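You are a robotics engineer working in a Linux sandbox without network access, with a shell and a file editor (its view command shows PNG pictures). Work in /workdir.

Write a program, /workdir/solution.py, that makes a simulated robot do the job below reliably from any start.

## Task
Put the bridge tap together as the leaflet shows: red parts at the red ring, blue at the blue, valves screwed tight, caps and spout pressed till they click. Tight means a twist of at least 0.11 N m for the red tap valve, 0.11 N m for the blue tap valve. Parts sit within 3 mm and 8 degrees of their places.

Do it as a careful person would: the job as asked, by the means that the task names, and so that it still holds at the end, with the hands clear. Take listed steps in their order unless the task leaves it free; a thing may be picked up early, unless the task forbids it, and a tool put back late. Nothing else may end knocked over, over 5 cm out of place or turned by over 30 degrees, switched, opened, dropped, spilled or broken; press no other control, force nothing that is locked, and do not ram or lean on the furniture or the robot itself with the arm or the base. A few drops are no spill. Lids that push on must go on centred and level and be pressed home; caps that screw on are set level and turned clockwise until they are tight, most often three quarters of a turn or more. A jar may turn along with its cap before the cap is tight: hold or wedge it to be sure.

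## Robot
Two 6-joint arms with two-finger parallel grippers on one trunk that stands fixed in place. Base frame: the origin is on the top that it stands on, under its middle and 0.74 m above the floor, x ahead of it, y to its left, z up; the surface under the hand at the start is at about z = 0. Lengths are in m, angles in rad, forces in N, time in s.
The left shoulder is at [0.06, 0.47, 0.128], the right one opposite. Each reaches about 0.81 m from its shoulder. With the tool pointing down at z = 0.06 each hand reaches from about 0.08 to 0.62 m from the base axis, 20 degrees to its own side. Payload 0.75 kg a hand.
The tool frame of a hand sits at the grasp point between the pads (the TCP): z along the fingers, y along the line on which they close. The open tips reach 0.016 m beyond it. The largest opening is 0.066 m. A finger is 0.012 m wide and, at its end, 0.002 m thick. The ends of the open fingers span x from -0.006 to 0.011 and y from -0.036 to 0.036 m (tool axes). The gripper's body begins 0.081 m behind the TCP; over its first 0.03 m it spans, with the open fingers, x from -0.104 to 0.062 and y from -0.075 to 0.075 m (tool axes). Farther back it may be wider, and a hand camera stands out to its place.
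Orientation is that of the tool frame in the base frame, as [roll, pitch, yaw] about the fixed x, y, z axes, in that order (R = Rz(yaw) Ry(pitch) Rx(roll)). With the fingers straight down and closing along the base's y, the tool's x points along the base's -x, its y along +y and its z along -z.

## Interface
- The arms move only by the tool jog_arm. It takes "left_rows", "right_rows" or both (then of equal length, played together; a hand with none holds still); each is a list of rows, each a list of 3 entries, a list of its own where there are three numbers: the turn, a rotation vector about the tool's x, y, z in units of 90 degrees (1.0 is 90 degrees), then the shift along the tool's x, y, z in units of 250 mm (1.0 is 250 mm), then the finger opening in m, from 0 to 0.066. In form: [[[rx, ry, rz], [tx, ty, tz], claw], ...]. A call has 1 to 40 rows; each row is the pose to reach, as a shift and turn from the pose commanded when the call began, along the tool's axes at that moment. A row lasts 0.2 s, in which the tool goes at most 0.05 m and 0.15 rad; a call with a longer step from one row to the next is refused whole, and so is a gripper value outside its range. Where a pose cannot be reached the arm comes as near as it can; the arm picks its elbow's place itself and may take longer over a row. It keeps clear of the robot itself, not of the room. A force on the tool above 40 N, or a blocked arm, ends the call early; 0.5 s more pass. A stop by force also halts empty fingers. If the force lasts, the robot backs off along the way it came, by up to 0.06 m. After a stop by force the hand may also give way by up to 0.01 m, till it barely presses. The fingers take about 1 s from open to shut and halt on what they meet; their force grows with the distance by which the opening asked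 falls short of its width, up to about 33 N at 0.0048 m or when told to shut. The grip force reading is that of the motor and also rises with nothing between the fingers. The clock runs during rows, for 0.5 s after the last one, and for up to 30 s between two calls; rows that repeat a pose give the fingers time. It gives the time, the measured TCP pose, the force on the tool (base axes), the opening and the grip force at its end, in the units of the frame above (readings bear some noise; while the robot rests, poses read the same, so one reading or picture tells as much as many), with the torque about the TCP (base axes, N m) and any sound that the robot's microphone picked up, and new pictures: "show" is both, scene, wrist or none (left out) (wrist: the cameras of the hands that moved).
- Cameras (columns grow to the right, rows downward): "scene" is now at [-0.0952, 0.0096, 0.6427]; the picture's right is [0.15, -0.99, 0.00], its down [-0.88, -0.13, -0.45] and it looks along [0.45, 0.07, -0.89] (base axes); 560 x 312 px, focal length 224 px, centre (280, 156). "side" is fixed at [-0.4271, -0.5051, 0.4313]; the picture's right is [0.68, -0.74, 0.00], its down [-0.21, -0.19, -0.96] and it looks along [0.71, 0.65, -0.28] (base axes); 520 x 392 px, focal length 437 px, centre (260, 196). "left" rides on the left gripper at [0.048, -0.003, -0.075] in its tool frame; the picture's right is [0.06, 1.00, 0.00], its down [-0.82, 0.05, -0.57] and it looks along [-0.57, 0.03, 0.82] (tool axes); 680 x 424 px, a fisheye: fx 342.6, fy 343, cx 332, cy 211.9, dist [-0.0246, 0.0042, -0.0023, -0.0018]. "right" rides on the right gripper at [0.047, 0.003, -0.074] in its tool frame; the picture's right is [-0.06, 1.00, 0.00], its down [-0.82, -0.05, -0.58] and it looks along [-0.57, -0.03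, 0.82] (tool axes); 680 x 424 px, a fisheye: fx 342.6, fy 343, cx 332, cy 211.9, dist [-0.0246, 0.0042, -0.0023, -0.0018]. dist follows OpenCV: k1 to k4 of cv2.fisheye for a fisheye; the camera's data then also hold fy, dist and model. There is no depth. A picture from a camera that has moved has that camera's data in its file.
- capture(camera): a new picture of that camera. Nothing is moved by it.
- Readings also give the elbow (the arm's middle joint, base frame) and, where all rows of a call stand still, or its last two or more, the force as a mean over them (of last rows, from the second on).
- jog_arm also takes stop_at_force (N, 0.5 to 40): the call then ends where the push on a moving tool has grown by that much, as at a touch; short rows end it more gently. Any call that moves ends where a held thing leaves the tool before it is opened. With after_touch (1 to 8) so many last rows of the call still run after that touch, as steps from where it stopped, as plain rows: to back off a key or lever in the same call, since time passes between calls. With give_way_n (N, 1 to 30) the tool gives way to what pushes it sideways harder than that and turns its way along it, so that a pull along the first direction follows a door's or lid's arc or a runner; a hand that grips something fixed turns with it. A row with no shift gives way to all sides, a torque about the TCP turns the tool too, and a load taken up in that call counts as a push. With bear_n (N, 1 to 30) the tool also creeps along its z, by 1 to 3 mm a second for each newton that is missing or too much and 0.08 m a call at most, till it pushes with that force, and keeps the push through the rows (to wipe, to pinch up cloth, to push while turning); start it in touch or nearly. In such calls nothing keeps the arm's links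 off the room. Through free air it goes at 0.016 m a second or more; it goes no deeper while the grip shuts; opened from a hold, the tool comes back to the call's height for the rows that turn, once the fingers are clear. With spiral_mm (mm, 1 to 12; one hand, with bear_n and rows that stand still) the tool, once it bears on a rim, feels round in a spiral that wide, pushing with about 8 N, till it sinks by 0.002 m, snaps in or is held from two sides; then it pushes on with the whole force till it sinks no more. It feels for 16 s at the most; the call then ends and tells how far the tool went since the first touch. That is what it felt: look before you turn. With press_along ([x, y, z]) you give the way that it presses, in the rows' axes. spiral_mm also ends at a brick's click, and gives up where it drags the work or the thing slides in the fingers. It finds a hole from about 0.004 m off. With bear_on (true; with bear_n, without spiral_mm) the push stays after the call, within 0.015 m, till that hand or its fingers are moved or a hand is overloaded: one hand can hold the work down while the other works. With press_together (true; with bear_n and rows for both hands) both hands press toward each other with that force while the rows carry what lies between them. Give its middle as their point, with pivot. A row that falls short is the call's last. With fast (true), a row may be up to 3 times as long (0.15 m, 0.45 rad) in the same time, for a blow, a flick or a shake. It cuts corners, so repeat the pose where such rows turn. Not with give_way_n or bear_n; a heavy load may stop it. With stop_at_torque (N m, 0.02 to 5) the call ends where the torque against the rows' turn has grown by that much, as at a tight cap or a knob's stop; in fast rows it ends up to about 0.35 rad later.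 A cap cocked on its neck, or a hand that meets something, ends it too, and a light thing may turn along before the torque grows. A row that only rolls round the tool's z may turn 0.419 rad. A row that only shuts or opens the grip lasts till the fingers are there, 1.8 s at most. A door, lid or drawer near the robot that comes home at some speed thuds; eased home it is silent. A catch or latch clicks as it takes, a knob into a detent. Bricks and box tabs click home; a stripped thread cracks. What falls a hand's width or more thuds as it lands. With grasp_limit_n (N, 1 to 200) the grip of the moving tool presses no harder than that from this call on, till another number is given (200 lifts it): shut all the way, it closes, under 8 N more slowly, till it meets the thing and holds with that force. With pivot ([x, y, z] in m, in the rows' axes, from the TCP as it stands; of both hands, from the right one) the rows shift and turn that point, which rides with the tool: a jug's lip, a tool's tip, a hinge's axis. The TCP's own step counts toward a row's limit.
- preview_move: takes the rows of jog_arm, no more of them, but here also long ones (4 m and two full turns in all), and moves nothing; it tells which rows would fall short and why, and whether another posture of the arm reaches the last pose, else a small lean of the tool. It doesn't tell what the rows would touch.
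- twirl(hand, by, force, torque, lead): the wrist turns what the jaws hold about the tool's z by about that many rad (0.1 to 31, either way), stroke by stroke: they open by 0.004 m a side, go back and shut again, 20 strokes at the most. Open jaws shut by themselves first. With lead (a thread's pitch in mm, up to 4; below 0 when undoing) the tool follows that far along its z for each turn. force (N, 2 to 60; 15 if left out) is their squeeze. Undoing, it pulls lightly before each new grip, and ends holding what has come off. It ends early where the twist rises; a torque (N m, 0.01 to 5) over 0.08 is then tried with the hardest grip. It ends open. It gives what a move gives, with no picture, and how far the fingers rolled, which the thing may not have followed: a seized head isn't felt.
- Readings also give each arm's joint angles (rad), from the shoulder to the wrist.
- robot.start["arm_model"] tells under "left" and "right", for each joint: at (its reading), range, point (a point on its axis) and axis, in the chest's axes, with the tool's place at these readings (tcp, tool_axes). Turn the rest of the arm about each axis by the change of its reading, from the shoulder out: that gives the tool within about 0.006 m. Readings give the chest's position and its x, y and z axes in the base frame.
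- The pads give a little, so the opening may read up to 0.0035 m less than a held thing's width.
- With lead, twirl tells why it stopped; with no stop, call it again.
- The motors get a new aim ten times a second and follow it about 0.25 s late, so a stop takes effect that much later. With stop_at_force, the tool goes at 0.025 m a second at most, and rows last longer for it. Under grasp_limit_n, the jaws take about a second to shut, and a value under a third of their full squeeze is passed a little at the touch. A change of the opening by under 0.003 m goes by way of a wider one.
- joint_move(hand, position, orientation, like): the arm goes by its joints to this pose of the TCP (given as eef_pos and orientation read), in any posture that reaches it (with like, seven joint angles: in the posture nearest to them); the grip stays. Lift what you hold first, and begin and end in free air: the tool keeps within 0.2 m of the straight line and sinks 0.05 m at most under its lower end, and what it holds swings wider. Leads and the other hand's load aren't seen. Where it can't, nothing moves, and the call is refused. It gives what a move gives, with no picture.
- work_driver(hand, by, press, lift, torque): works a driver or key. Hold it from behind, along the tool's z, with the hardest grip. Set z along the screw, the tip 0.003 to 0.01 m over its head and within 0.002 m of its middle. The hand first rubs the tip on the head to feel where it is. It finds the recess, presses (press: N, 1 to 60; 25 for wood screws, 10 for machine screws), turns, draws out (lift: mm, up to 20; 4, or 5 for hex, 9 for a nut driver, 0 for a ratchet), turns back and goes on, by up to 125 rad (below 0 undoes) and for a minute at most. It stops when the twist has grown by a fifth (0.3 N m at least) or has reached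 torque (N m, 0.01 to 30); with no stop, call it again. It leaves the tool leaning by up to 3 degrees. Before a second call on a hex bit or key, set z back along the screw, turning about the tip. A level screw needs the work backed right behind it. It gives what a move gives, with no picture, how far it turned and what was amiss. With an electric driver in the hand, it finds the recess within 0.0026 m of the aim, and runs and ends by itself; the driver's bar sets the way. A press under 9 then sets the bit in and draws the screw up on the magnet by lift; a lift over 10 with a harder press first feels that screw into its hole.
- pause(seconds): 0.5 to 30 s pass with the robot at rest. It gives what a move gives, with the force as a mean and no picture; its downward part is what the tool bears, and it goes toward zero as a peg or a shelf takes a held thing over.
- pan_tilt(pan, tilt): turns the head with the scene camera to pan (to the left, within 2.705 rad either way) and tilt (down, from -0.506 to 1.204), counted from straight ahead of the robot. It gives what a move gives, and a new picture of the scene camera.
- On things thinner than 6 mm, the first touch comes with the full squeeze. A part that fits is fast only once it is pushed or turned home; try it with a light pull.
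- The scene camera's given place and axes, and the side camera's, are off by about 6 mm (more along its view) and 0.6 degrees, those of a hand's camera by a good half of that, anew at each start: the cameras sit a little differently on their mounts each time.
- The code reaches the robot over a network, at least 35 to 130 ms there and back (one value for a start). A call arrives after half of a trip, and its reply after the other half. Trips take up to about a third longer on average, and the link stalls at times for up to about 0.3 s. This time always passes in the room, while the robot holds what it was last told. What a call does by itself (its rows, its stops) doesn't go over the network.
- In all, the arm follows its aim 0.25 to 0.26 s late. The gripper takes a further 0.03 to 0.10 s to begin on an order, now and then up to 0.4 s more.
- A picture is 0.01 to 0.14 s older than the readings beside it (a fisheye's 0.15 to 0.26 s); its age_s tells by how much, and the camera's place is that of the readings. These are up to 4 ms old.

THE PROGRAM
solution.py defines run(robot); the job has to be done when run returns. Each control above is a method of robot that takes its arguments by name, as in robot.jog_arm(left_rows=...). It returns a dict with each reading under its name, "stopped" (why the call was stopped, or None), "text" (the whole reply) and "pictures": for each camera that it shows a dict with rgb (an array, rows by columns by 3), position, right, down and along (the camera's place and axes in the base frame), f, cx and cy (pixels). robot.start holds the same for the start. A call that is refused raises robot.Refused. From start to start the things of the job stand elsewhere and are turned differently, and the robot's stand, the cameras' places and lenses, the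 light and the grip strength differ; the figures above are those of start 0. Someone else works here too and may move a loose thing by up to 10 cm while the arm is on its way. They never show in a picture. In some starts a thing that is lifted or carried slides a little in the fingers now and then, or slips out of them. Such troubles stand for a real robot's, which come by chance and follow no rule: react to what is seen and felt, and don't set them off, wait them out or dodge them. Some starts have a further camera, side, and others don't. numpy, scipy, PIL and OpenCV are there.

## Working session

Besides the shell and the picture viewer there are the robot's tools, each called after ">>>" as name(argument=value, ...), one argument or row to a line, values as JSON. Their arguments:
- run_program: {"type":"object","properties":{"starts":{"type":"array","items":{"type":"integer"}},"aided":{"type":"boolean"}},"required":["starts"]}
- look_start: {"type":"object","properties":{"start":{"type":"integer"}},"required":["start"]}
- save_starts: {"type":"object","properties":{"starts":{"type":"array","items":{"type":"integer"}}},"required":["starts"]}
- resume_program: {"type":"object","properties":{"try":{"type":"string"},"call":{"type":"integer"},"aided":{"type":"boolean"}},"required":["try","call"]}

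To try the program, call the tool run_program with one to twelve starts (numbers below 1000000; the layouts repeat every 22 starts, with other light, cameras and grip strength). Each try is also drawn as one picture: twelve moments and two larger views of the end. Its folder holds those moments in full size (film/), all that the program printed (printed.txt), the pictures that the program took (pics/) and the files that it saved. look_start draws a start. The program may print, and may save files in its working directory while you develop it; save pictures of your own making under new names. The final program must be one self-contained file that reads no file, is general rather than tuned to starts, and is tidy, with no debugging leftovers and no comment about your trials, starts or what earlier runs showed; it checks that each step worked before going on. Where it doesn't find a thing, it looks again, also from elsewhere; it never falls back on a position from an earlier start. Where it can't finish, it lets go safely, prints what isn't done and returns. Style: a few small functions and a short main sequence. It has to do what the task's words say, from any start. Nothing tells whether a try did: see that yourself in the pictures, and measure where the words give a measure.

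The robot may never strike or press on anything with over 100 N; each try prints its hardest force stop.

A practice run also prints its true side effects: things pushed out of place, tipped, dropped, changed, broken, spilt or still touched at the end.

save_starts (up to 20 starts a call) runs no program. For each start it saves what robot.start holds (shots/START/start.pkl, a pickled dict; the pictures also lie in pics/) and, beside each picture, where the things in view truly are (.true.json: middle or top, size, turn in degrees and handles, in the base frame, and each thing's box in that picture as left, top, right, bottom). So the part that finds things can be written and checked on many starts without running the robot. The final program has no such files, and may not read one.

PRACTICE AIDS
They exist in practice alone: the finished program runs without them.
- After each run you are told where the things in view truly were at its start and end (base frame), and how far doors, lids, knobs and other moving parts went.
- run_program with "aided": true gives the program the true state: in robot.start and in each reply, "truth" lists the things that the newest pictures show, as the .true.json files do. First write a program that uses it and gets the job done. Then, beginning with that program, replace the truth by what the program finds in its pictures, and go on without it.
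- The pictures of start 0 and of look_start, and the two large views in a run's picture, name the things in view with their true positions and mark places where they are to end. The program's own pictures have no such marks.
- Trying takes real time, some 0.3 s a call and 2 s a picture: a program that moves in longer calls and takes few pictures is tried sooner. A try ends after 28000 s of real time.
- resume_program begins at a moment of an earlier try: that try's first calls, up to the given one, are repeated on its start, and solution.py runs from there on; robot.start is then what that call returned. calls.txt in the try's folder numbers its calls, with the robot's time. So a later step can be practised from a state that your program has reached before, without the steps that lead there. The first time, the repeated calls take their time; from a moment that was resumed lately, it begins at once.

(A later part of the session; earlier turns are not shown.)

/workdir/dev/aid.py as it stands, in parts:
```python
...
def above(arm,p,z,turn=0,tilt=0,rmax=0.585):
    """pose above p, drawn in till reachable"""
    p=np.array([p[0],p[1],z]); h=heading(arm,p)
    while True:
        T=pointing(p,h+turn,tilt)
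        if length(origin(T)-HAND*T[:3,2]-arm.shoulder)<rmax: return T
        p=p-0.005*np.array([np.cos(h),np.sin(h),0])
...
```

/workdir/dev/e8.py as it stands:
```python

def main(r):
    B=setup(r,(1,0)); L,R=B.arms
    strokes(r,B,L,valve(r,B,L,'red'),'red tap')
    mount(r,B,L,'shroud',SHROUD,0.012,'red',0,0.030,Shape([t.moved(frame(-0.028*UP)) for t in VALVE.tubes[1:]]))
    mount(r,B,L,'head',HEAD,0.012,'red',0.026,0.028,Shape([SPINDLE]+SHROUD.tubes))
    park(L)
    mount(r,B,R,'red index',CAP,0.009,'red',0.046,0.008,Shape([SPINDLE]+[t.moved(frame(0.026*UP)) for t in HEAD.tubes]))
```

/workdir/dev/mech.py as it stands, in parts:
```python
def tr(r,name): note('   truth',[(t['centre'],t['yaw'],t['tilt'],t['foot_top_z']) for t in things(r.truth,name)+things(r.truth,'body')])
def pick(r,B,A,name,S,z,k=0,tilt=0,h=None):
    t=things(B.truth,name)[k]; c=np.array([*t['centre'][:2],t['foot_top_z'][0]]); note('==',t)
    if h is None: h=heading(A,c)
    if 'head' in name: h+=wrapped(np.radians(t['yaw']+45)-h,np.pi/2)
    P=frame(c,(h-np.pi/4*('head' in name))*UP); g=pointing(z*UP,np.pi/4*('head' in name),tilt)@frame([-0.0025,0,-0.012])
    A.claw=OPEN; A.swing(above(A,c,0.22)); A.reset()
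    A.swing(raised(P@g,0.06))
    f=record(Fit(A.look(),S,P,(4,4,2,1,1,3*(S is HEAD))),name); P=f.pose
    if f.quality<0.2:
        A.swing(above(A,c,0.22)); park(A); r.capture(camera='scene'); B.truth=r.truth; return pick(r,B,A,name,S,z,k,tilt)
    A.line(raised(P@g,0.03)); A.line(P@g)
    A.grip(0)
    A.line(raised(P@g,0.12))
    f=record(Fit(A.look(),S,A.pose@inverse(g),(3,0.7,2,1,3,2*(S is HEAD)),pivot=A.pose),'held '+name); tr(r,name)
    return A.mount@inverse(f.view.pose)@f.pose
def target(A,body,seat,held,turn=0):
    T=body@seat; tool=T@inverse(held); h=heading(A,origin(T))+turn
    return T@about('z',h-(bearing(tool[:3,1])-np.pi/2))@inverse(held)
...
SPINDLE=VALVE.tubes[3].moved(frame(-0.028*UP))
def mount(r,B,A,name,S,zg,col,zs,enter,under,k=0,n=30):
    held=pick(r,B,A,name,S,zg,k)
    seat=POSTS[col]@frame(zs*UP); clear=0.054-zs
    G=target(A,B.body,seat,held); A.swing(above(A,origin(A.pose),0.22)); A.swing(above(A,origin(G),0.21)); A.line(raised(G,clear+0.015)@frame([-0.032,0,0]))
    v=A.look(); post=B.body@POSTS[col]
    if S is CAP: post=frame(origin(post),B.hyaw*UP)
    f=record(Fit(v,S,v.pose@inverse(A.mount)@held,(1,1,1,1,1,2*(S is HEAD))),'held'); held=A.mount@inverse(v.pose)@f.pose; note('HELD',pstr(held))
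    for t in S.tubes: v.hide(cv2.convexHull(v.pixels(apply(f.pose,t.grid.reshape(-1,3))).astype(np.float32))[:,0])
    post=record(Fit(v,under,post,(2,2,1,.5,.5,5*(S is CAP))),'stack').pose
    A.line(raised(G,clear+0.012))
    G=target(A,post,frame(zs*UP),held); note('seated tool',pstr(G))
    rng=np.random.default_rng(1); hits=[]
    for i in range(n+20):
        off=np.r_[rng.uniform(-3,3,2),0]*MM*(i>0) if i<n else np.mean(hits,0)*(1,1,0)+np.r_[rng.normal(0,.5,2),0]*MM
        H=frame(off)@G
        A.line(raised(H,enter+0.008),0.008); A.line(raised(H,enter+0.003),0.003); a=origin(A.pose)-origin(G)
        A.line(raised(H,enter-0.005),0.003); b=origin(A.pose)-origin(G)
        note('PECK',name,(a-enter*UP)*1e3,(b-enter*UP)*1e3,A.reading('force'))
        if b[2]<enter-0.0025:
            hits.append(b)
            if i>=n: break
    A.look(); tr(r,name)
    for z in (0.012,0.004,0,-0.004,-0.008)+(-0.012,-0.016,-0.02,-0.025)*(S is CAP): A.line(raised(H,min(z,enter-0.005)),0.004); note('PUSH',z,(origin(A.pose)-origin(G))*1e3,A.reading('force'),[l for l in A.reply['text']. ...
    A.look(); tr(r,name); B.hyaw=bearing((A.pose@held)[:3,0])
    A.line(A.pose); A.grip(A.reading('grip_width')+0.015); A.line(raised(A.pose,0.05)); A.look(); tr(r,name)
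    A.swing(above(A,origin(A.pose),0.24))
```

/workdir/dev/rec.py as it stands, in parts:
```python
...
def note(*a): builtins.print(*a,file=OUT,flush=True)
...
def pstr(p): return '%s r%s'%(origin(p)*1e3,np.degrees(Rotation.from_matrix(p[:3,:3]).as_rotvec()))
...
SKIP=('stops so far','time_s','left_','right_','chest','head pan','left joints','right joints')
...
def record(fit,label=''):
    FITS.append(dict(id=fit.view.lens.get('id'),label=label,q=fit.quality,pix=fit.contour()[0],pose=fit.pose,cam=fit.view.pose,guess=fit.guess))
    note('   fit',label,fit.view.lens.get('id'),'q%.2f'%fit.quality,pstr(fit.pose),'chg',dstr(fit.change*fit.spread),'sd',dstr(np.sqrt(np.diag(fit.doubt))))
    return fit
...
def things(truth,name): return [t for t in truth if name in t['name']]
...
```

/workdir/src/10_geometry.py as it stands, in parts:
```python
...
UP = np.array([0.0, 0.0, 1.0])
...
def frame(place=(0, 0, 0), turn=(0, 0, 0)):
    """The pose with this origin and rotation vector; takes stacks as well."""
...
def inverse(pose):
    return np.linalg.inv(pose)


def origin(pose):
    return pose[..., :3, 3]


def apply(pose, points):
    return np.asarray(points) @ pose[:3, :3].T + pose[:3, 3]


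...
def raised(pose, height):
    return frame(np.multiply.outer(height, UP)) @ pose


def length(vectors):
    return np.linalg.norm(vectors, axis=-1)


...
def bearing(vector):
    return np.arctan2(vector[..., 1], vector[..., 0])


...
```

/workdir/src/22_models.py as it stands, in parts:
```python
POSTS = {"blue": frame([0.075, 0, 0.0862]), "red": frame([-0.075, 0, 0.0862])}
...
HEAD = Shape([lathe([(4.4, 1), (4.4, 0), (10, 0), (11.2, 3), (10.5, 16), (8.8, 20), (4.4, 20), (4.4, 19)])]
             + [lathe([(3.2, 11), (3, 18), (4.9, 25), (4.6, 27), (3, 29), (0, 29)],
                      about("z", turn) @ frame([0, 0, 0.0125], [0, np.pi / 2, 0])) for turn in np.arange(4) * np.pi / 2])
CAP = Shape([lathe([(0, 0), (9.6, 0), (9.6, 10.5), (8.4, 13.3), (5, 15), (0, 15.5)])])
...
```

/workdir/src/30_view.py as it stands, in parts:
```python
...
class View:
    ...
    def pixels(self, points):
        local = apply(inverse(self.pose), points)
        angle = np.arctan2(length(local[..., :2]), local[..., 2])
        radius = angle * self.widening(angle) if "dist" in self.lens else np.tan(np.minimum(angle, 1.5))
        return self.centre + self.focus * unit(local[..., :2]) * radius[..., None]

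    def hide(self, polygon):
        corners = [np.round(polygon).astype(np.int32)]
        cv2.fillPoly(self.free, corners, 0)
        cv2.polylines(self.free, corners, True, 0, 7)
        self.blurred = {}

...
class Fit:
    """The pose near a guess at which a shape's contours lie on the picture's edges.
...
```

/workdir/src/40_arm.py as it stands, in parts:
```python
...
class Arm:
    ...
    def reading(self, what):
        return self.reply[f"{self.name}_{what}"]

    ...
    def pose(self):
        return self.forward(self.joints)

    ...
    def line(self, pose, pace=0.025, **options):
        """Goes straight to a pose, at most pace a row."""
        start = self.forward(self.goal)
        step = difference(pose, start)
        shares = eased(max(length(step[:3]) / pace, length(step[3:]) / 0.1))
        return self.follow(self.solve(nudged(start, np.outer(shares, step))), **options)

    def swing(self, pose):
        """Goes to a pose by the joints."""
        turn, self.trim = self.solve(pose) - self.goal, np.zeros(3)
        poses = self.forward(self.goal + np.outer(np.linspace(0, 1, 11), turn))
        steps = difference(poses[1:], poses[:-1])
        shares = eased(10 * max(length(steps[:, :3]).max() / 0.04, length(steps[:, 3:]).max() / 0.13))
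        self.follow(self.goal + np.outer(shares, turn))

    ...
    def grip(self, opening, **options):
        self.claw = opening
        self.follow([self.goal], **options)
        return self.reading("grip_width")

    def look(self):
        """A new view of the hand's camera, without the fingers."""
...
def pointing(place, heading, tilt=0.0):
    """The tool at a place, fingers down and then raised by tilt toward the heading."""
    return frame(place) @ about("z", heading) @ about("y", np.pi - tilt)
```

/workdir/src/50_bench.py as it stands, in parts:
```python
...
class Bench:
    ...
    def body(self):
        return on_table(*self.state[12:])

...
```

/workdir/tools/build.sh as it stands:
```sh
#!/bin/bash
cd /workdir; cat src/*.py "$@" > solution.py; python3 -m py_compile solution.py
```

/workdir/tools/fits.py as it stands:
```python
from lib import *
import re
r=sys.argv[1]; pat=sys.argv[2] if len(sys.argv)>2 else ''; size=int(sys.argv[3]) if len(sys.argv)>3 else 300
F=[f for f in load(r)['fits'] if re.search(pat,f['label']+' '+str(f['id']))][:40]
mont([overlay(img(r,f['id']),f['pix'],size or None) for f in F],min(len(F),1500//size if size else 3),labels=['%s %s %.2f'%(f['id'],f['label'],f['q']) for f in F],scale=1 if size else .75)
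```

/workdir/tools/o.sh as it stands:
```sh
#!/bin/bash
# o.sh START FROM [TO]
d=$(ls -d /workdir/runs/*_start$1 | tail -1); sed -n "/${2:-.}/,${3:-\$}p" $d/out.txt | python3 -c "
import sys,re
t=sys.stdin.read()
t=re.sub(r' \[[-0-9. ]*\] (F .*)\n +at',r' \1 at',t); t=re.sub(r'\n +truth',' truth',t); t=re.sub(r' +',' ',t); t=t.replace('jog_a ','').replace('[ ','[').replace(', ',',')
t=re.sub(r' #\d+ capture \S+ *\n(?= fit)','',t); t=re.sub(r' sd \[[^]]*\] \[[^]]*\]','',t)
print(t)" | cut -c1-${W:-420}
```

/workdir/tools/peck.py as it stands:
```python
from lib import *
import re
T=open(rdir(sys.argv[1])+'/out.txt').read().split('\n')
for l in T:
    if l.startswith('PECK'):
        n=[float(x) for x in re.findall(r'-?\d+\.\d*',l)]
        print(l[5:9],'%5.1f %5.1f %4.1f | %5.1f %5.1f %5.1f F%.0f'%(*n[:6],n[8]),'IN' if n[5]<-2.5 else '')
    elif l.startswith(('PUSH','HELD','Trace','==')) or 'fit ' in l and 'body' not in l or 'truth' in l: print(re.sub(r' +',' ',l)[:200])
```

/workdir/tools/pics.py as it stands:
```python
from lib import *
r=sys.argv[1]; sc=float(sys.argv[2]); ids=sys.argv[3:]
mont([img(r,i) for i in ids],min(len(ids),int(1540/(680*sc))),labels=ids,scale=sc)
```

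```bash
cd /workdir && python3 tools/peck.py 0; python3 tools/fits.py 0 'stack|held' 300
```

```text
 fit fingers L1 q0.66 [-1.7 -1.6 1.7] r[ 0.2 -0. -0.1] chg [-1.7 -1.6 1.7] [ 0.2 -0. -0.1] sd [0.1 0.1 0.1] [0.2 0.2 0.2]
 fit fingers R1 q0.81 [-8.8 0. 4.9] r[ 0. -0.1 -0. ] chg [-8.8 0. 4.9] [ 0. -0.1 -0. ] sd [0.1 0.1 0.1] [0.2 0.2 0.2]
== {'name': 'red tap valve', 'centre': [0.463, 0.338, 0.05], 'size': [0.022, 0.025, 0.082], 'yaw': 130.0, 'tilt': 0, 'foot_top_z': [0.009, 0.091]}
 fit red tap valve L6 q0.49 [467. 341.3 7. ] r[ -0.4 -0.8 -18.1] chg [ 2.7 4.4 -2. ] [-0.3 -0.9 0. ] sd [0.5 0.4 1.4] [0.4 0.5 0. ]
 fit held red tap valve L7 q0.59 [466.1 342.3 130.7] r[ 0.1 1.8 -17.9] chg [-1.9 0.2 -2.4] [-0.1 3. 0. ] sd [0.3 0.1 0.4] [0.2 0.4 0. ]
 truth [([0.464, 0.338, 0.172], 132.0, 1, [0.131, 0.213]), ([0.146, 0.053, 0.047], -87.0, 0, [0.0, 0.094])]
 truth [([0.142, 0.13, 0.115], 73.0, 3, [0.073, 0.156]), ([0.146, 0.053, 0.047], -87.0, 0, [0.0, 0.094])]
 truth [([0.142, 0.128, 0.104], 73.0, 0, [0.063, 0.145]), ([0.146, 0.053, 0.047], -87.0, 0, [0.0, 0.094])]
 truth [([0.142, 0.129, 0.099], 73.0, 0, [0.058, 0.14]), ([0.146, 0.054, 0.047], -87.0, 0, [0.0, 0.094])]
== {'name': 'valve shroud', 'centre': [0.224, 0.405, 0.022], 'size': [0.038, 0.036, 0.026], 'yaw': -171.0, 'tilt': 0, 'foot_top_z': [0.009, 0.035]}
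 fit shroud L12 q0.39 [227.1 406.9 9. ] r[ -0.4 0.2 -21.6] chg [2.2 2.9 0. ] [-0.4 0.2 0. ] sd [0.6 0.3 1.4] [0.8 0.8 0. ]
 fit held shroud L13 q0.49 [224.6 407.8 131.9] r[ -0.9 -0.9 -21.5] chg [ 3.3 -0.3 -2.7] [ 0.5 -0.6 0. ] sd [0.2 0.1 0.3] [0.5 0.4 0. ]
 truth [([0.223, 0.406, 0.142], -165.0, 1, [0.128, 0.155]), ([0.309, 0.101, 0.013], 78.0, 0, [0.0, 0.026]), ([0.146, 0.054, 0.047], -87.0, 0, [0.0, 0.094])]
 fit held L14 q0.48 [149.9 99.4 155.2] r[ -0.1 0.5 -76.6] chg [-0.2 -0.2 0.7] [-0.1 0.1 0. ] sd [0.2 0.2 0.3] [0.5 0.4 0. ]
HELD [ 5.4 -0.5 20.4] r[ -0. 179.4 1. ]
 fit stack L14 q0.54 [142.6 130. 86.5] r[ -0.3 -0.2 -86.6] chg [-0.9 -0.3 0.3] [-0.1 -0.3 0. ] sd [0.3 0.3 0.9] [0.4 0.4 0. ]
shro  -0.3   0.9  3.2 |  -0.6   0.0  -4.3 F5 IN
shro  -2.1   3.6  3.7 |  -1.8   2.9   2.4 F18 
shro  -1.5   0.2  2.4 |  -0.7  -0.4  -4.3 F4 IN
shro   2.1  -0.5  3.3 |   0.8  -0.5  -3.6 F5 IN
shro   0.1  -2.3  2.2 |  -0.1  -1.6  -4.8 F4 IN
shro   1.8   1.7  3.1 |   2.0   0.8   2.5 F20 
shro  -0.9   2.0  3.7 |  -0.7   1.9   2.3 F17 
shro  -0.8   0.5  2.4 |  -0.5  -0.5  -4.4 F4 IN
shro  -2.3   0.8  3.7 |  -1.4  -0.1   1.2 F10 
shro  -1.4  -0.3  2.7 |  -0.9  -0.5  -4.2 F4 IN
shro   1.3  -0.4  3.7 |   0.8  -0.5  -4.8 F5 IN
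shro  -0.6   4.6  3.2 |  -0.2   3.4   2.1 F17 
shro   2.5   2.4  3.8 |   2.7   2.0   2.4 F19 
shro   0.4   0.7  3.8 |   0.4  -0.4  -4.5 F5 IN
shro  -1.8   3.9  3.4 |  -1.8   3.6   2.7 F18 
shro  -0.0  -1.1  2.7 |   0.2  -0.7  -5.4 F4 IN
shro   0.3   3.6  3.7 |   0.3   3.4   2.3 F18 
shro   0.9   4.9  3.4 |   1.3   3.8   2.2 F17 
shro  -2.0   2.0  3.4 |  -1.9   1.4   2.3 F18 
shro  -0.0  -1.9  3.6 |  -0.0  -1.3  -4.1 F4 IN
shro   0.9   3.9  4.7 |   1.3   3.2   4.6 F21 
shro   1.4  -0.1  4.7 |   0.1  -1.1  -2.8 F4 IN
shro   2.3   1.0  4.5 |   2.5   0.6   4.4 F19 
shro   0.6   3.0  4.3 |   0.7   2.4   4.1 F19 
shro  -1.0   4.1  4.6 |  -0.8   3.5   4.3 F21 
shro   1.8   3.1  4.5 |   1.9   2.7   4.5 F19 
shro  -0.5   3.5  4.4 |  -0.4   3.1   4.3 F21 
shro  -1.4  -0.6  4.1 |  -0.4  -1.3  -2.5 F5 
shro   2.8   3.6  4.6 |   3.0   3.2   4.5 F19 
shro   3.4   1.5  4.5 |   3.6   1.0   4.4 F19 
shro   0.8   0.8  4.5 |   0.9   0.4   4.4 F18 
shro   0.6   1.3  4.3 |   0.8   0.8   4.2 F20 
shro   0.4   1.4  5.1 |   0.4   1.1   4.4 F19 
shro   0.5   0.9  4.4 |   0.7   0.6   4.2 F19 
shro   0.8   0.7  4.8 |   1.3  -0.1   4.3 F20 
shro  -0.0   2.4  4.6 |   0.5   1.6   4.4 F19 
shro  -0.0   1.6  4.5 |   0.2   1.1   4.2 F20 
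shro   1.2   1.7  4.7 |   1.4   1.2   4.4 F20 
shro   1.1   1.7  5.2 |   1.4   1.5   4.5 F19 
shro  -0.1   1.6  4.8 |  -0.0   1.2   4.3 F18 
shro   0.4   2.6  4.6 |   0.5   2.1   4.4 F17 
shro   0.7   0.8  5.1 |   1.1   0.3   4.1 F20 
shro   0.2   2.3  4.5 |   0.3   1.9   4.1 F19 
shro   0.7   1.7  5.0 |   1.0   1.2   4.2 F21 
shro   1.0   1.9  5.2 |   1.2   1.7   4.3 F19 
shro   0.9   2.5  4.8 |   1.0   2.3   4.3 F17 
shro   1.5   2.3  4.5 |   1.6   1.9   4.4 F21 
shro   1.1   3.2  4.6 |   1.2   2.7   4.3 F15 
shro  -0.0   2.5  5.6 |  -0.2   2.3   4.3 F17 
shro   0.7   1.1  5.0 |   0.9   0.8   4.2 F19 
 truth [([0.143, 0.131, 0.129], 139.0, 4, [0.114, 0.144]), ([0.309, 0.101, 0.013], 78.0, 0, [0.0, 0.026]), ([0.146, 0.054, 0.047], -87.0, 0, [0.0, 0.094])]
PUSH 0.012 [ 0.6 -3.1 18.5] [1.2, -7.1, 5.8] []
PUSH 0.004 [ 0.5 -3.2 14.5] [2.1, -7.4, 17.4] []
PUSH 0 [ 0. -0.7 4. ] [0.1, -1.8, 4.6] []
PUSH -0.004 [ 0.2 -0.8 1.9] [-0.4, -3.8, 11.2] []
PUSH -0.008 [ 0.2 -0.8 1.7] [-0.4, -3.4, 17.0] []
 truth [([0.142, 0.129, 0.099], 140.0, 0, [0.086, 0.112]), ([0.309, 0.101, 0.013], 78.0, 0, [0.0, 0.026]), ([0.146, 0.054, 0.047], -87.0, 0, [0.0, 0.094])]
 truth [([0.143, 0.129, 0.099], 140.0, 0, [0.086, 0.112]), ([0.309, 0.101, 0.013], 78.0, 0, [0.0, 0.026]), ([0.146, 0.054, 0.047], -87.0, 0, [0.0, 0.094])]
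== {'name': 'cross head', 'centre': [0.395, 0.165, 0.01], 'size': [0.058, 0.058, 0.02], 'yaw': -121.0, 'tilt': 0, 'foot_top_z': [0.0, 0.02]}
 fit head L18 q0.43 [397.5 167.4 0.1] r[ 0.4 -0.3 -121.6] chg [-3.4 0.9 0.1] [ 0.3 0.1 -0.6] sd [0.3 0.3 1. ] [0.8 0.8 0.5]
 fit held head L19 q0.42 [398.8 168.1 121.2] r[ 0.8 -1.5 -121.1] chg [ 1. 0.3 -1.7] [-0.5 -0.6 -0.2] sd [0.2 0.1 0.3] [0.7 0.7 0.3]
 truth [([0.397, 0.165, 0.129], -122.0, 0, [0.119, 0.139]), ([0.239, 0.546, 0.01], 67.0, 0, [0.0, 0.02]), ([0.146, 0.054, 0.047], -87.0, 0, [0.0, 0.094])]
 fit held L20 q0.45 [150.2 101.2 155. ] r[ 0.3 0.7 -122.6] chg [-0.3 -0.2 0.5] [-0.1 0.3 -1.4] sd [0.2 0.2 0.3] [0.6 0.6 0.3]
HELD [ 2.6 0.3 21.6] r[-70.6 165.6 -1.3]
 fit stack L20 q0.42 [143.1 129.6 85.5] r[ -0.1 -0.2 -86.6] chg [-0.5 0.1 -0.7] [ 0. -0.2 0. ] sd [0.2 0.2 0.8] [0.4 0.4 0. ]
head   0.0   1.2  3.6 |   0.2   1.1   3.0 F16 
head  -2.6   3.1  3.7 |  -2.2   3.3   2.8 F19 
head  -1.8  -0.0  3.2 |  -0.2  -0.8  -3.6 F4 IN
head   2.1   0.6  3.8 |   2.3  -0.6   2.6 F19 
head  -0.0  -2.4  2.9 |   0.0  -2.1  -5.0 F3 IN
head   1.4   1.7  3.5 |   1.8   0.2   2.8 F18 
head  -0.8   3.0  3.8 |  -0.8   1.9   3.0 F19 
head  -0.9   1.2  3.1 |  -0.1  -0.7  -3.3 F6 IN
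head  -2.3   0.5  4.8 |  -2.1  -0.4   3.2 F19 
head  -2.2  -0.0  3.7 |  -0.3  -1.7   0.9 F5 
head   1.3  -0.5  3.7 |   1.1  -0.9  -5.6 F4 IN
head  -0.2   3.8  3.3 |  -0.1   3.3   3.2 F18 
head   2.7   1.6  3.1 |   2.9   1.5   3.0 F18 
head  -0.2  -0.4  3.3 |   0.1  -1.2  -3.9 F4 IN
head  -2.0   3.2  4.1 |  -2.2   2.8   3.1 F21 
head  -1.0  -1.8  2.6 |  -0.2  -1.7  -5.0 F4 IN
head   1.1   1.9  4.5 |   1.2   1.8   3.0 F18 
head   0.6   3.4  5.0 |   0.9   2.2   3.1 F18 
head  -2.7   1.0  3.6 |  -2.6   0.3   3.5 F20 
head  -0.8  -2.1  3.5 |  -0.2  -1.9  -4.2 F5 IN
head   0.2   2.2  3.7 |   0.3   2.0   3.2 F19 
head   0.5  -1.4  3.2 |   0.3  -1.3  -4.7 F4 IN
head   2.1   0.6  4.2 |   2.3  -0.6   3.1 F18 
head   0.0   1.6  3.7 |   0.5   0.7   3.1 F20 
head  -1.8   2.5  3.9 |  -1.5   1.3   3.3 F19 
head   0.8   1.9  4.9 |   1.2   0.8   3.2 F18 
head  -3.0   1.5  4.7 |  -2.8   1.1   3.2 F18 
head  -2.2  -2.8  3.6 |  -2.2  -3.0   3.3 F19 
head   1.9   2.3  3.4 |   2.1   1.8   3.2 F17 
head   2.4   0.1  3.6 |   2.7  -0.8   3.0 F18 
head  -0.5  -0.9  4.4 |  -0.2  -1.8  -4.4 F5 IN
 truth [([0.142, 0.128, 0.142], -122.0, 4, [0.13, 0.154]), ([0.239, 0.546, 0.01], 67.0, 0, [0.0, 0.02]), ([0.146, 0.053, 0.047], -87.0, 0, [0.0, 0.094])]
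PUSH 0.012 [ 0.2 -1.7 13.1] [0.8, -0.9, 4.5] []
PUSH 0.004 [ 0.1 -1.8 4.6] [1.5, -1.5, 2.9] []
PUSH 0 [ 0.1 -2.1 3.8] [2.6, -2.6, 13.6] []
PUSH -0.004 [ 0.2 -2.1 3.7] [-0.3, 4.0, 17.3] []
PUSH -0.008 [ 0.3 -2.1 3.6] [0.4, 3.5, 24.9] []
 truth [([0.142, 0.128, 0.122], -122.0, 3, [0.111, 0.134]), ([0.239, 0.546, 0.01], 67.0, 0, [0.0, 0.02]), ([0.146, 0.053, 0.047], -87.0, 0, [0.0, 0.094])]
 truth [([0.142, 0.128, 0.122], -121.0, 0, [0.112, 0.132]), ([0.239, 0.546, 0.01], 67.0, 0, [0.0, 0.02]), ([0.146, 0.053, 0.047], -87.0, 0, [0.0, 0.094])]
== {'name': 'red index cap', 'centre': [0.273, -0.093, 0.008], 'size': [0.019, 0.019, 0.015], 'yaw': 113.0, 'tilt': 0, 'foot_top_z': [0.0, 0.015]}
 fit red index R6 q0.68 [276.2 -89.5 -1.3] r[ 0. -0.2 60.5] chg [ 4.6 -1.1 -1.3] [-0.1 -0.1 0. ] sd [0.5 0.2 1.4] [0.9 1. 0. ]
 fit held red index R7 q0.73 [277.2 -89.8 118. ] r[ 0.2 -0.7 60.6] chg [ 0. -0.2 0.4] [ 0.2 -0.1 0. ] sd [1.1 0.3 1. ] [0.9 2.6 0. ]
 truth [([0.274, -0.094, 0.128], 113.0, 1, [0.12, 0.135]), ([0.146, 0.053, 0.047], -87.0, 0, [0.0, 0.094])]
 fit held R8 q0.60 [138.1 86. 126.2] r[-0.1 -0.2 82. ] chg [-0.1 0.1 0.7] [-0. 0.2 0. ] sd [0.4 0.3 0.7] [1. 1. 0.]
HELD [ 2.2 0.1 20.6] r[ 0. -179.9 -0.4]
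 fit stack R8 q0.49 [142.8 130.2 86.9] r[ -0. -0.1 -118.5] chg [-0.8 -0.7 0.7] [ 0. -0.1 4. ] sd [0.7 0.4 0.7] [0.4 0.4 0.5]
red   -5.4 -42.9 -17.5 |  -5.1 -40.4 -20.1 F-0 IN
red   -8.3 -41.6 -29.9 |  -8.2 -39.4 -29.0 F2 IN
red   -7.0 -42.7 -19.9 |  -6.6 -40.5 -21.1 F3 IN
red   -4.3 -42.9 -18.6 |  -3.3 -40.1 -25.6 F2 IN
red   -4.3 -43.1 -13.5 |  -4.1 -40.4 -19.6 F2 IN
red   -4.4 -42.3 -26.7 |  -4.0 -40.5 -33.3 F1 IN
red   -6.8 -42.6 -18.3 |  -6.6 -40.2 -27.3 F-3 IN
red   -6.7 -43.2 -13.0 |  -6.6 -40.3 -20.6 F0 IN
red   -8.0 -42.5 -18.7 |  -7.9 -40.3 -25.7 F1 IN
red   -7.9 -42.9 -13.0 |  -7.7 -40.1 -20.1 F-0 IN
red   -4.4 -43.1 -29.3 |  -3.9 -41.0 -24.3 F2 IN
red   -5.7 -42.6 -14.9 |  -5.7 -41.1 -20.4 F2 IN
red   -3.6 -43.4 -18.8 |  -2.9 -40.8 -19.8 F4 IN
red   -5.0 -42.8 -13.2 |  -5.0 -40.8 -32.8 F-5 IN
red   -7.8 -42.1 -27.5 |  -7.6 -40.2 -24.7 F-2 IN
red   -5.0 -43.3 -18.5 |  -4.5 -41.2 -22.2 F2 IN
red   -4.6 -43.2 -13.6 |  -4.3 -41.0 -19.3 F2 IN
red   -4.1 -42.4 -28.2 |  -4.0 -40.5 -21.6 F-2 IN
red   -7.8 -42.7 -13.1 |  -7.8 -41.0 -18.1 F3 IN
red   -5.7 -43.6 -12.5 |  -5.1 -40.9 -19.5 F-0 IN
red   -4.9 -42.6 -29.2 |  -4.5 -40.4 -26.5 F1 IN
red   -4.4 -42.8 -22.4 |  -4.2 -41.2 -24.3 F-3 IN
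red   -3.5 -43.8 -13.0 |  -3.0 -40.9 -24.8 F2 IN
red   -4.3 -43.2 -15.5 |  -4.0 -40.8 -19.8 F-0 IN
red   -7.3 -42.9 -18.2 |  -7.0 -40.5 -22.5 F-2 IN
red   -4.9 -43.3 -15.3 |  -4.2 -41.1 -19.0 F4 IN
red   -6.6 -42.9 -13.1 |  -6.5 -40.9 -20.1 F2 IN
red   -7.3 -43.7 -12.1 |  -6.9 -41.5 -17.6 F3 IN
red   -3.3 -43.6 -22.9 |  -2.9 -41.3 -23.9 F2 IN
red   -2.9 -44.2 -11.5 |  -2.2 -41.4 -19.5 F0 IN
red   -4.9 -48.4 -3.5 |  -5.1 -46.3  -8.0 F-1 IN
 truth [([0.137, 0.081, 0.141], 139.0, 0, [0.134, 0.149]), ([0.146, 0.053, 0.047], -87.0, 0, [0.0, 0.094])]
PUSH 0.012 [ -5.1 -46.2 -0.1] [-0.5, -3.7, -0.1] []
PUSH 0.004 [ -5.1 -46.2 -0.1] [-0.6, -3.2, 0.0] []
PUSH 0 [ -5.1 -45.5 -0.3] [0.9, -0.6, 2.9] []
PUSH -0.004 [ -4.9 -43.8 -8. ] [-1.0, -8.7, -1.8] []
PUSH -0.008 [ -4.6 -42.4 -7.3] [1.0, -0.2, 1.5] []
PUSH -0.012 [ -4.8 -43.2 1.7] [-0.1, -2.2, -0.3] []
PUSH -0.016 [ -4.5 -42.3 -12.9] [2.4, 14.5, -0.5] []
PUSH -0.02 [ -4.4 -41.9 -18.1] [3.8, 25.3, 3.2] []
PUSH -0.025 [ -4.7 -42.1 -23.1] [4.3, 29.3, 4.2] []
 truth [([0.138, 0.085, 0.118], 139.0, 0, [0.111, 0.126]), ([0.146, 0.053, 0.047], -87.0, 0, [0.0, 0.094])]
 truth [([0.138, 0.085, 0.081], 137.0, 0, [0.073, 0.088]), ([0.146, 0.053, 0.047], -87.0, 0, [0.0, 0.094])]
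```

View /workdir/v/a.png

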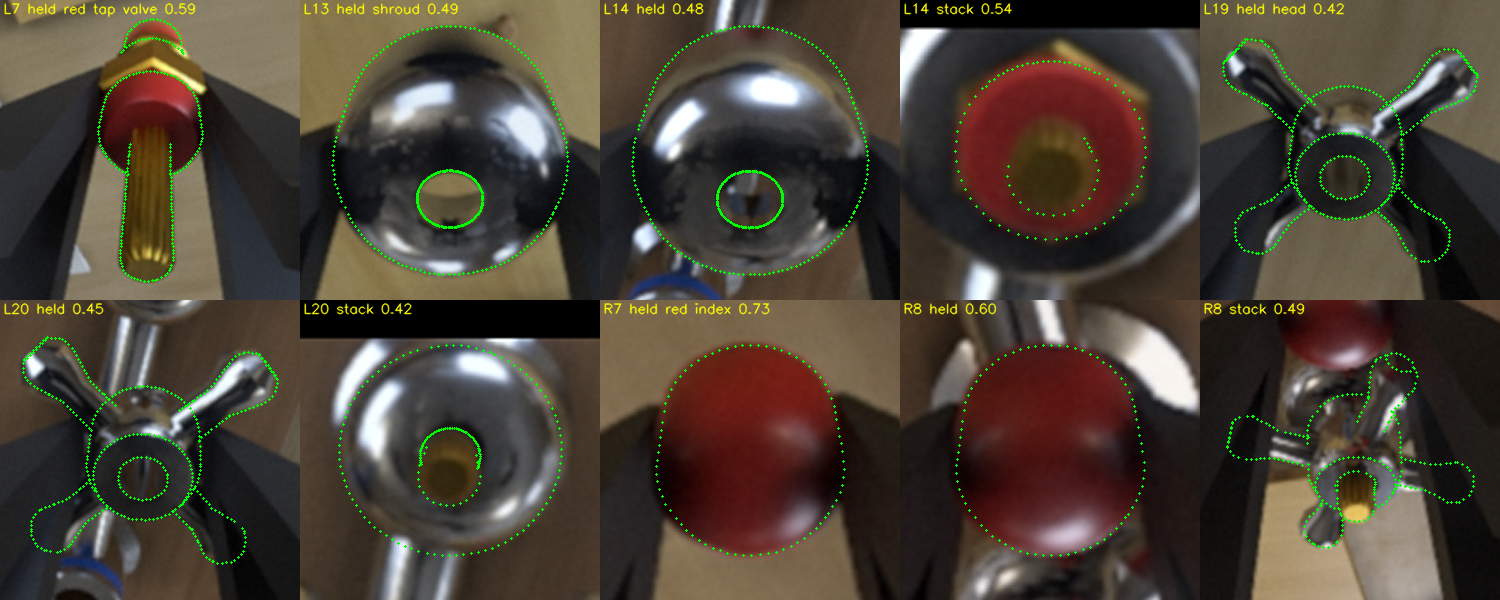

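```bash
cd /workdir && python3 - <<'E'
s=open('dev/mech.py').read()
a=s.index("def mount(")
s=s[:a]+'''
def sink(A,goal,heights):
    for h in heights:
        A.line(raised(goal,h),0.003)
        lag=(origin(A.pose)-origin(goal))[2]-h
        if lag>0.0025 and A.reading('force')[2]>7: break
    return h+lag
def thread_on(A,seated,entry,name,tries=20,force=False):
    spots=np.random.default_rng(0).normal(size=(600,3))*(0.0018,0.0018,0); near=np.exp(-(length(spots-spots[:,None])/0.0016)**4); chance=np.ones(600)
    for i in range(tries):
        goal=frame(spots[np.argmax(near@chance)])@seated
        A.line(raised(goal,entry+0.012),0.008); A.line(raised(goal,entry+0.008),0.003)
        A.trim=A.trim-0.6*(origin(A.pose)-origin(goal))*(1,1,0)
        h=sink(A,goal,entry+np.array([0.002,-0.001,-0.004,-0.007,-0.010]))
        at=origin(A.pose)-origin(seated)
        note('PECK',name,(origin(goal)-origin(seated))*1e3,(at-entry*UP)*1e3,A.reading('force'),[l for l in A.reply['text'].split('\\n') if not l.startswith(SKIP)])
        if force: A.look(); tr(A.robot,name)
        if h<entry-0.006 and not force or force and i>5 and h<entry-0.0015: return goal
        chance*=1-0.8*np.exp(-(length(spots-at*(1,1,0))/0.0016)**4)
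    return goal
def mount(r,B,A,name,S,zg,col,zs,enter,under,k=0,tilt=0):
    held=pick(r,B,A,name,S,zg,k,tilt)
    seat=POSTS[col]@frame(zs*UP); clear=0.054-zs
    G=target(A,B.body,seat,held); A.swing(above(A,origin(A.pose),0.22,0,tilt)); A.swing(above(A,origin(G),0.21,0,tilt)); A.line(raised(G,clear+0.015)@frame([-0.032*(tilt==0),0,0]))
    v=A.look(); post=B.body@POSTS[col]
    if S is CAP: post=frame(origin(post),B.hyaw*UP)
    f=record(Fit(v,S,v.pose@inverse(A.mount)@held,(1,1,1,1,1,2*(S is HEAD))),'held'); held=A.mount@inverse(v.pose)@f.pose; note('HELD',pstr(held))
    for t in S.tubes: v.hide(cv2.convexHull(v.pixels(apply(f.pose,t.grid.reshape(-1,3))).astype(np.float32))[:,0])
    post=record(Fit(v,under,post,(2,2,1,.5,.5,5*(S is CAP))),'stack').pose
    G=target(A,post,frame(zs*UP),held); note('seated tool',pstr(G))
    A.line(raised(G,clear+0.012))
    H=thread_on(A,G,enter,name,force=S is CAP)
    for z in (0.012,0.006)*(S is not CAP)+(0,-0.004)+(-0.008,-0.012,-0.016,-0.02,-0.025)*(S is CAP):
        A.line(raised(H,z),0.004); note('PUSH',z,(origin(A.pose)-origin(G))*1e3,A.reading('force'),[l for l in A.reply['text'].split('\\n') if not l.startswith(SKIP)],{k:v for k,v in A.reply.items() if 'sound' in k})
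    A.look(); tr(r,name); B.hyaw=bearing((A.pose@held)[:3,0])
    A.line(A.pose); A.grip(A.reading('grip_width')+0.015); A.line(raised(A.pose,0.05)); A.look(); tr(r,name)
    A.swing(above(A,origin(A.pose),0.24,0,tilt))
'''
s=s.replace("return pick(r,B,A,name,S,z,k,tilt)","return pick(r,B,A,name,S,z,k,tilt)")
open('dev/mech.py','w').write(s)
s=open('dev/e8.py').read()
s=s.replace("for t in HEAD.tubes]))","for t in HEAD.tubes]),tilt=0.5)")
s+='''    t=things(B.truth,'spout')[0]; c=np.array(t['centre']); note(t)
    R.swing(above(R,c,0.3)); R.look()
    for h,d,z,tilt in ((1.55,0.10,0.25,0.5),(1.55,0.12,0.15,0.7),(1.0,0.12,0.18,0.6)):
        R.swing(pointing([c[0]-d*np.cos(h),c[1]-d*np.sin(h),z],h,tilt)); R.look()
'''
open('dev/e8.py','w').write(s)
E
tools/build.sh dev/rec.py dev/aid.py dev/mech.py dev/e8.py; sed -i "s/'IN' if n\[5\]<-2.5 else '')/l[l.rindex('['):][:200])/" tools/peck.py
```

```text
(no output)
```

>>> run_program(
  starts=[0],
  aided=true,
)

```text
start 0: the program ran to its end; ended at 443 s after 253 calls; force stops 0; side effects: none; picture: runs/016_start0/film.png
truly, at the start (base frame, m): bridge tap body middle [0.146, 0.053, 0.047], turned -87.0 degrees; valve shroud middle [0.224, 0.405, 0.022], turned -171.0 degrees; cross head middle [0.395, 0.165, 0.01], turned -121.0 degrees; valve shroud middle [0.309, 0.101, 0.013], turned 78.0 degrees; cross head middle [0.239, 0.546, 0.01], turned 67.0 degrees; red tap valve middle [0.463, 0.338, 0.05], turned 130.0 degrees; red index cap middle [0.273, -0.093, 0.008], turned 113.0 degrees; blue tap valve middle [0.324, 0.258, 0.05], turned 72.0 degrees; blue index cap middle [0.346, -0.204, 0.017], turned 106.0 degrees; swan neck spout middle [0.325, -0.292, 0.102], turned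 -87.0 degrees; bridge tap parts board middle [0.325, 0.375, 0.021], turned -90.0 degrees; bridge tap parts board middle [0.281, -0.254, 0.05], turned -87.0 degrees; bridge tap leaflet middle [0.607, 0.0, 0.133], turned -90.0 degrees
truly, at the end (base frame, m): bridge tap body middle [0.146, 0.053, 0.047], turned -87.0 degrees; valve shroud middle [0.142, 0.127, 0.099], turned 139.0 degrees; cross head middle [0.141, 0.128, 0.122], turned -120.0 degrees; valve shroud middle [0.309, 0.101, 0.013], turned 78.0 degrees; cross head middle [0.239, 0.546, 0.01], turned 67.0 degrees; red tap valve middle [0.142, 0.128, 0.099], turned 73.0 degrees; red index cap middle [0.142, 0.128, 0.141], turned 137.0 degrees; blue tap valve middle [0.325, 0.253, 0.05], turned 73.0 degrees; blue index cap middle [0.346, -0.204, 0.017], turned 106.0 degrees; swan neck spout middle [0.325, -0.292, 0.102], turned -87.0 degrees; bridge tap parts board middle [0.281, -0.254, 0.05], turned -87.0 degrees; bridge tap parts board middle [0.325, 0.37, 0.021], turned -89.0 degrees; brown spares box left lid wing middle [0.439, -0.609, 0.002], turned to 0.0 degrees (shut 90.0, open 0.0); brown spares box tuck flap middle [0.56, -0.518, 0.002], turned to -0.0 degrees (shut 90.0, open 0.0); brown spares box left back ear middle [0.425, -0.708, 0.002], turned to 0.0 degrees (shut 90.0, open 0.0); brown spares box lid middle [0.56, -0.611, 0.002], turned to -0.0 degrees (shut 90.0, open 0.0)
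truly, parts that move: brown spares box left lid wing turns from 90 (shut) to 0 (open) degrees: 0 at the start, 0 to 0 on the way, 0 at the end; brown spares box tuck flap turns from 90 (shut) to 0 (open) degrees: -0 at the start, -0 to -0 on the way, -0 at the end; brown spares box left back ear turns from 90 (shut) to 0 (open) degrees: 0 at the start, 0 to 0 on the way, 0 at the end; brown spares box lid turns from 90 (shut) to 0 (open) degrees: -0 at the start, -0 to -0 on the way, -0 at the end
```

```bash
cd /workdir && python3 tools/peck.py 0 | sed -n '10,$p' | sed 's/, (\[0.146.*//' | cut -c1-190; tail -12 runs/016*/out.txt | cut -c1-200
```

```text
== {'name': 'valve shroud', 'centre': [0.224, 0.405, 0.022], 'size': [0.038, 0.036, 0.026], 'yaw': -171.0, 'tilt': 0, 'foot_top_z': [0.009, 0.035]}
 fit shroud L12 q0.43 [226.8 407.1 8.9] r[ -0.4 0.1 -21.6] chg [ 1.8 2.9 -0.1] [-0.4 0. 0. ] sd [0.6 0.3 1.3] [0.8 0.8 0. ]
 fit held shroud L13 q0.48 [222.8 408.7 131.4] r[ -0.6 -0.5 -21.5] chg [ 4.6 -0. -2.2] [ 0.2 -0.3 0. ] sd [0.2 0.1 0.3] [0.5 0.4 0. ]
 truth [([0.222, 0.406, 0.141], -166.0, 0, [0.128, 0.155]), ([0.309, 0.101, 0.013], 78.0, 0, [0.0, 0.026])
 fit held L14 q0.44 [150.4 100.2 156. ] r[ -0.2 0.3 -76.5] chg [-0.3 -0.3 0.9] [-0.3 0.1 0. ] sd [0.2 0.2 0.4] [0.5 0.4 0. ]
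HELD [ 7.2 -0.4 20.9] r[ -0.1 179.8 0.7]
 fit stack L14 q0.53 [142.8 130.4 86.4] r[ -0.2 -0.1 -86.5] chg [-1.1 -0.4 0.2] [-0.1 -0.2 0. ] sd [0.3 0.3 0.9] [0.4 0.4 0. ]
shro  -0.1   0.2  0.0 |  -0.1  -0.5  -9.4 F4 []
PUSH 0.012 [-0.3 -0.3 12. ] [0.3, -0.6, 5.3] [] {}
PUSH 0.006 [-0.3 -0.1 5.8] [0.4, -1.8, 4.2] [] {}
PUSH 0 [ 0.1 -0.2 1.8] [0.9, -1.3, 10.4] [] {}
PUSH -0.004 [ 0.1 -1. 1.7] [-0.4, 3.2, 15.7] [] {}
 truth [([0.142, 0.129, 0.099], 139.0, 0, [0.086, 0.112]), ([0.309, 0.101, 0.013], 78.0, 0, [0.0, 0.026])
 truth [([0.142, 0.128, 0.099], 139.0, 0, [0.086, 0.112]), ([0.309, 0.101, 0.013], 78.0, 0, [0.0, 0.026])
== {'name': 'cross head', 'centre': [0.395, 0.165, 0.01], 'size': [0.058, 0.058, 0.02], 'yaw': -121.0, 'tilt': 0, 'foot_top_z': [0.0, 0.02]}
 fit head L17 q0.43 [397.8 168.2 0.7] r[ 0.7 -0.2 -121.1] chg [-4.2 0.8 0.7] [ 0.4 0.4 -0.2] sd [0.3 0.3 0.9] [0.8 0.8 0.5]
 fit held head L18 q0.42 [398.6 169.2 124.2] r[ 1.1 -0.7 -120.5] chg [ 0.7 0.4 -2.7] [-0.3 -0.1 -0.3] sd [0.2 0.1 0.3] [0.7 0.7 0.3]
 truth [([0.397, 0.165, 0.131], -122.0, 1, [0.121, 0.142]), ([0.239, 0.546, 0.01], 67.0, 0, [0.0, 0.02])
 fit held L19 q0.42 [152.1 99.4 155.5] r[ 0.7 1. -121.9] chg [-0.3 -0.3 0.4] [-0.3 0.6 -0.9] sd [0.2 0.2 0.3] [0.6 0.6 0.4]
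HELD [ 2.7 0.1 20.7] r[ 69.5 -165.4 0.5]
 fit stack L19 q0.46 [143.4 129.6 86.6] r[ 0. 0. -86.5] chg [-0.2 0.1 0.4] [0. 0. 0.] sd [0.3 0.2 0.8] [0.4 0.5 0. ]
head  -0.1   0.2  0.0 |  -0.3   0.1  -9.3 F4 []
PUSH 0.012 [-0.1 -0.6 11.9] [-0.7, -0.4, 4.0] [] {}
PUSH 0.006 [-0.2 0. 6.6] [0.6, -1.6, 4.6] [] {}
PUSH 0 [ 0. -0.1 2.2] [1.7, -3.3, 11.3] [] {}
PUSH -0.004 [ 0.2 -0.9 2.2] [-0.2, -0.2, 17.9] [] {}
 truth [([0.142, 0.128, 0.122], -122.0, 2, [0.111, 0.133]), ([0.239, 0.546, 0.01], 67.0, 0, [0.0, 0.02])
 truth [([0.141, 0.129, 0.122], -120.0, 0, [0.112, 0.132]), ([0.239, 0.546, 0.01], 67.0, 0, [0.0, 0.02])
== {'name': 'red index cap', 'centre': [0.273, -0.093, 0.008], 'size': [0.019, 0.019, 0.015], 'yaw': 113.0, 'tilt': 0, 'foot_top_z': [0.0, 0.015]}
 fit red index R6 q0.62 [277.9 -88.1 -1.6] r[-0.1 -0.1 60.5] chg [ 6.6 -1.8 -1.6] [-0.1 -0. 0. ] sd [0.9 0.2 1.2] [1. 1. 0.]
 fit held red index R7 q0.84 [278.1 -88. 117.5] r[-0.1 -0.5 60.7] chg [-0.3 -0.2 0.2] [ 0.1 -0.5 0. ] sd [0.5 0.3 1. ] [0.9 2.2 0. ]
 truth [([0.273, -0.094, 0.125], 113.0, 0, [0.117, 0.133])
 fit held R8 q0.68 [143.6 128.4 157.3] r[ 0.1 -0.1 81.9] chg [ 0. -0.1 -0. ] [ 0.1 -0.1 0. ] sd [0.7 0.3 0.5] [1. 0.9 0. ]
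HELD [ 6.3 -0.2 19.8] r[ 0. -151.9 0.1]
 fit stack R8 q0.46 [142.6 130.9 86.9] r[ -0.1 -0.3 -117.1] chg [-1. -1.3 0.7] [ 0.2 -0.2 4.5] sd [0.5 0.3 0.5] [0.4 0.4 0.4]
red   -0.1   0.2  0.0 |   0.8   2.3  -8.4 F7 ['heard: snap']
 truth [([0.142, 0.129, 0.14], 134.0, 0, [0.132, 0.148])
red   -0.1  -0.3  0.0 |   0.2   1.0  -6.3 F3 []
 truth [([0.142, 0.127, 0.142], 135.0, 1, [0.134, 0.149])
red   -0.4  -1.0  0.0 |   0.3   0.9  -6.2 F6 []
 truth [([0.141, 0.127, 0.142], 134.0, 1, [0.134, 0.149])
red   -1.1  -1.0  0.0 |   0.2   0.9  -6.1 F6 []
 truth [([0.141, 0.127, 0.142], 135.0, 1, [0.134, 0.15])
red   -1.0  -1.3  0.0 |  -0.4   0.5  -2.8 F9 []
 truth [([0.141, 0.127, 0.145], 135.0, 1, [0.138, 0.153])
red   -0.8  -1.5  0.0 |  -0.6  -0.7  -1.5 F7 []
 truth [([0.141, 0.126, 0.147], 134.0, 1, [0.139, 0.154])
red    1.3  -1.4  0.0 |   1.8   0.2  -1.4 F8 []
 truth [([0.143, 0.127, 0.146], 135.0, 0, [0.138, 0.154])
red   -2.6  -0.4  0.0 |   0.0   1.1  -7.9 F5 ['heard: snap']
 truth [([0.141, 0.128, 0.14], 134.0, 1, [0.132, 0.148])
PUSH 0 [ 0.1 1.5 -0.3] [-0.4, -5.8, -4.2] [] {}
PUSH -0.004 [ 0.2 1.6 -0.2] [2.5, 14.2, 11.9] [] {}
PUSH -0.008 [ 0.2 1.6 -0.2] [2.3, 11.7, 13.3] [] {}
PUSH -0.012 [ 0.2 1.6 -0.3] [1.7, 6.7, 16.0] [] {}
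PUSH -0.016 [ 0.3 1.5 -0.2] [1.2, 4.7, 18.2] [] {}
PUSH -0.02 [ 0.4 1.7 -0.4] [0.7, 0.1, 19.5] [] {}
PUSH -0.025 [ 0.5 1.7 -0.4] [-0.1, 0.0, 24.5] [] {}
 truth [([0.142, 0.128, 0.14], 137.0, 1, [0.132, 0.148])
 truth [([0.142, 0.128, 0.141], 137.0, 0, [0.134, 0.149])
      at [ 323.9 -291.4  300.6] err  [-1.1  0.6  0.6]
  #247 capture ['R19'] 
  #248 t439 jog_a r 13  [ 316.1 -394.8  248.1] F [10.0, -1.0, 4.2] Tz 0.14 w32.8 0.1 
      at [ 320.6 -392.4  250. ] err  [-2.3 -0.4  0. ]
  #249 capture ['R20'] 
  #250 t441 jog_a r 6  [ 316.  -412.4  150.4] F [0.6, -0.7, 4.6] Tz 0.14 w32.8 0.0 
      at [ 320.9 -411.9  150.6] err  [-1.6  0.   0.6]
  #251 capture ['R21'] 
  #252 t443 jog_a r 8  [ 253.7 -393.4  176. ] F [6.3, -3.0, 4.0] Tz 0.16 w32.8 0.0 
      at [ 258.5 -393.2  178.5] err  [-1.7 -0.2 -1.5]
  #253 capture ['R22'] 
cpu 7.985754565
```

```bash
cd /workdir && W=170 tools/o.sh 0 'fit stack R8' 'capture ..R10' | sed 's/,(\[0.146.*//' ; echo ....;  W=170 tools/o.sh 0 'capture ..R15' 'capture ..R19' | grep -v PUSH| sed 's/,(\[0.146.*//'; python3 tools/pics.py 0 0.75 R9 R10 R18 R19 R20 R21 R22
```

```text
....
sed: -e expression #1, char 16: unexpected ','
sed: -e expression #1, char 17: unexpected ','
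```

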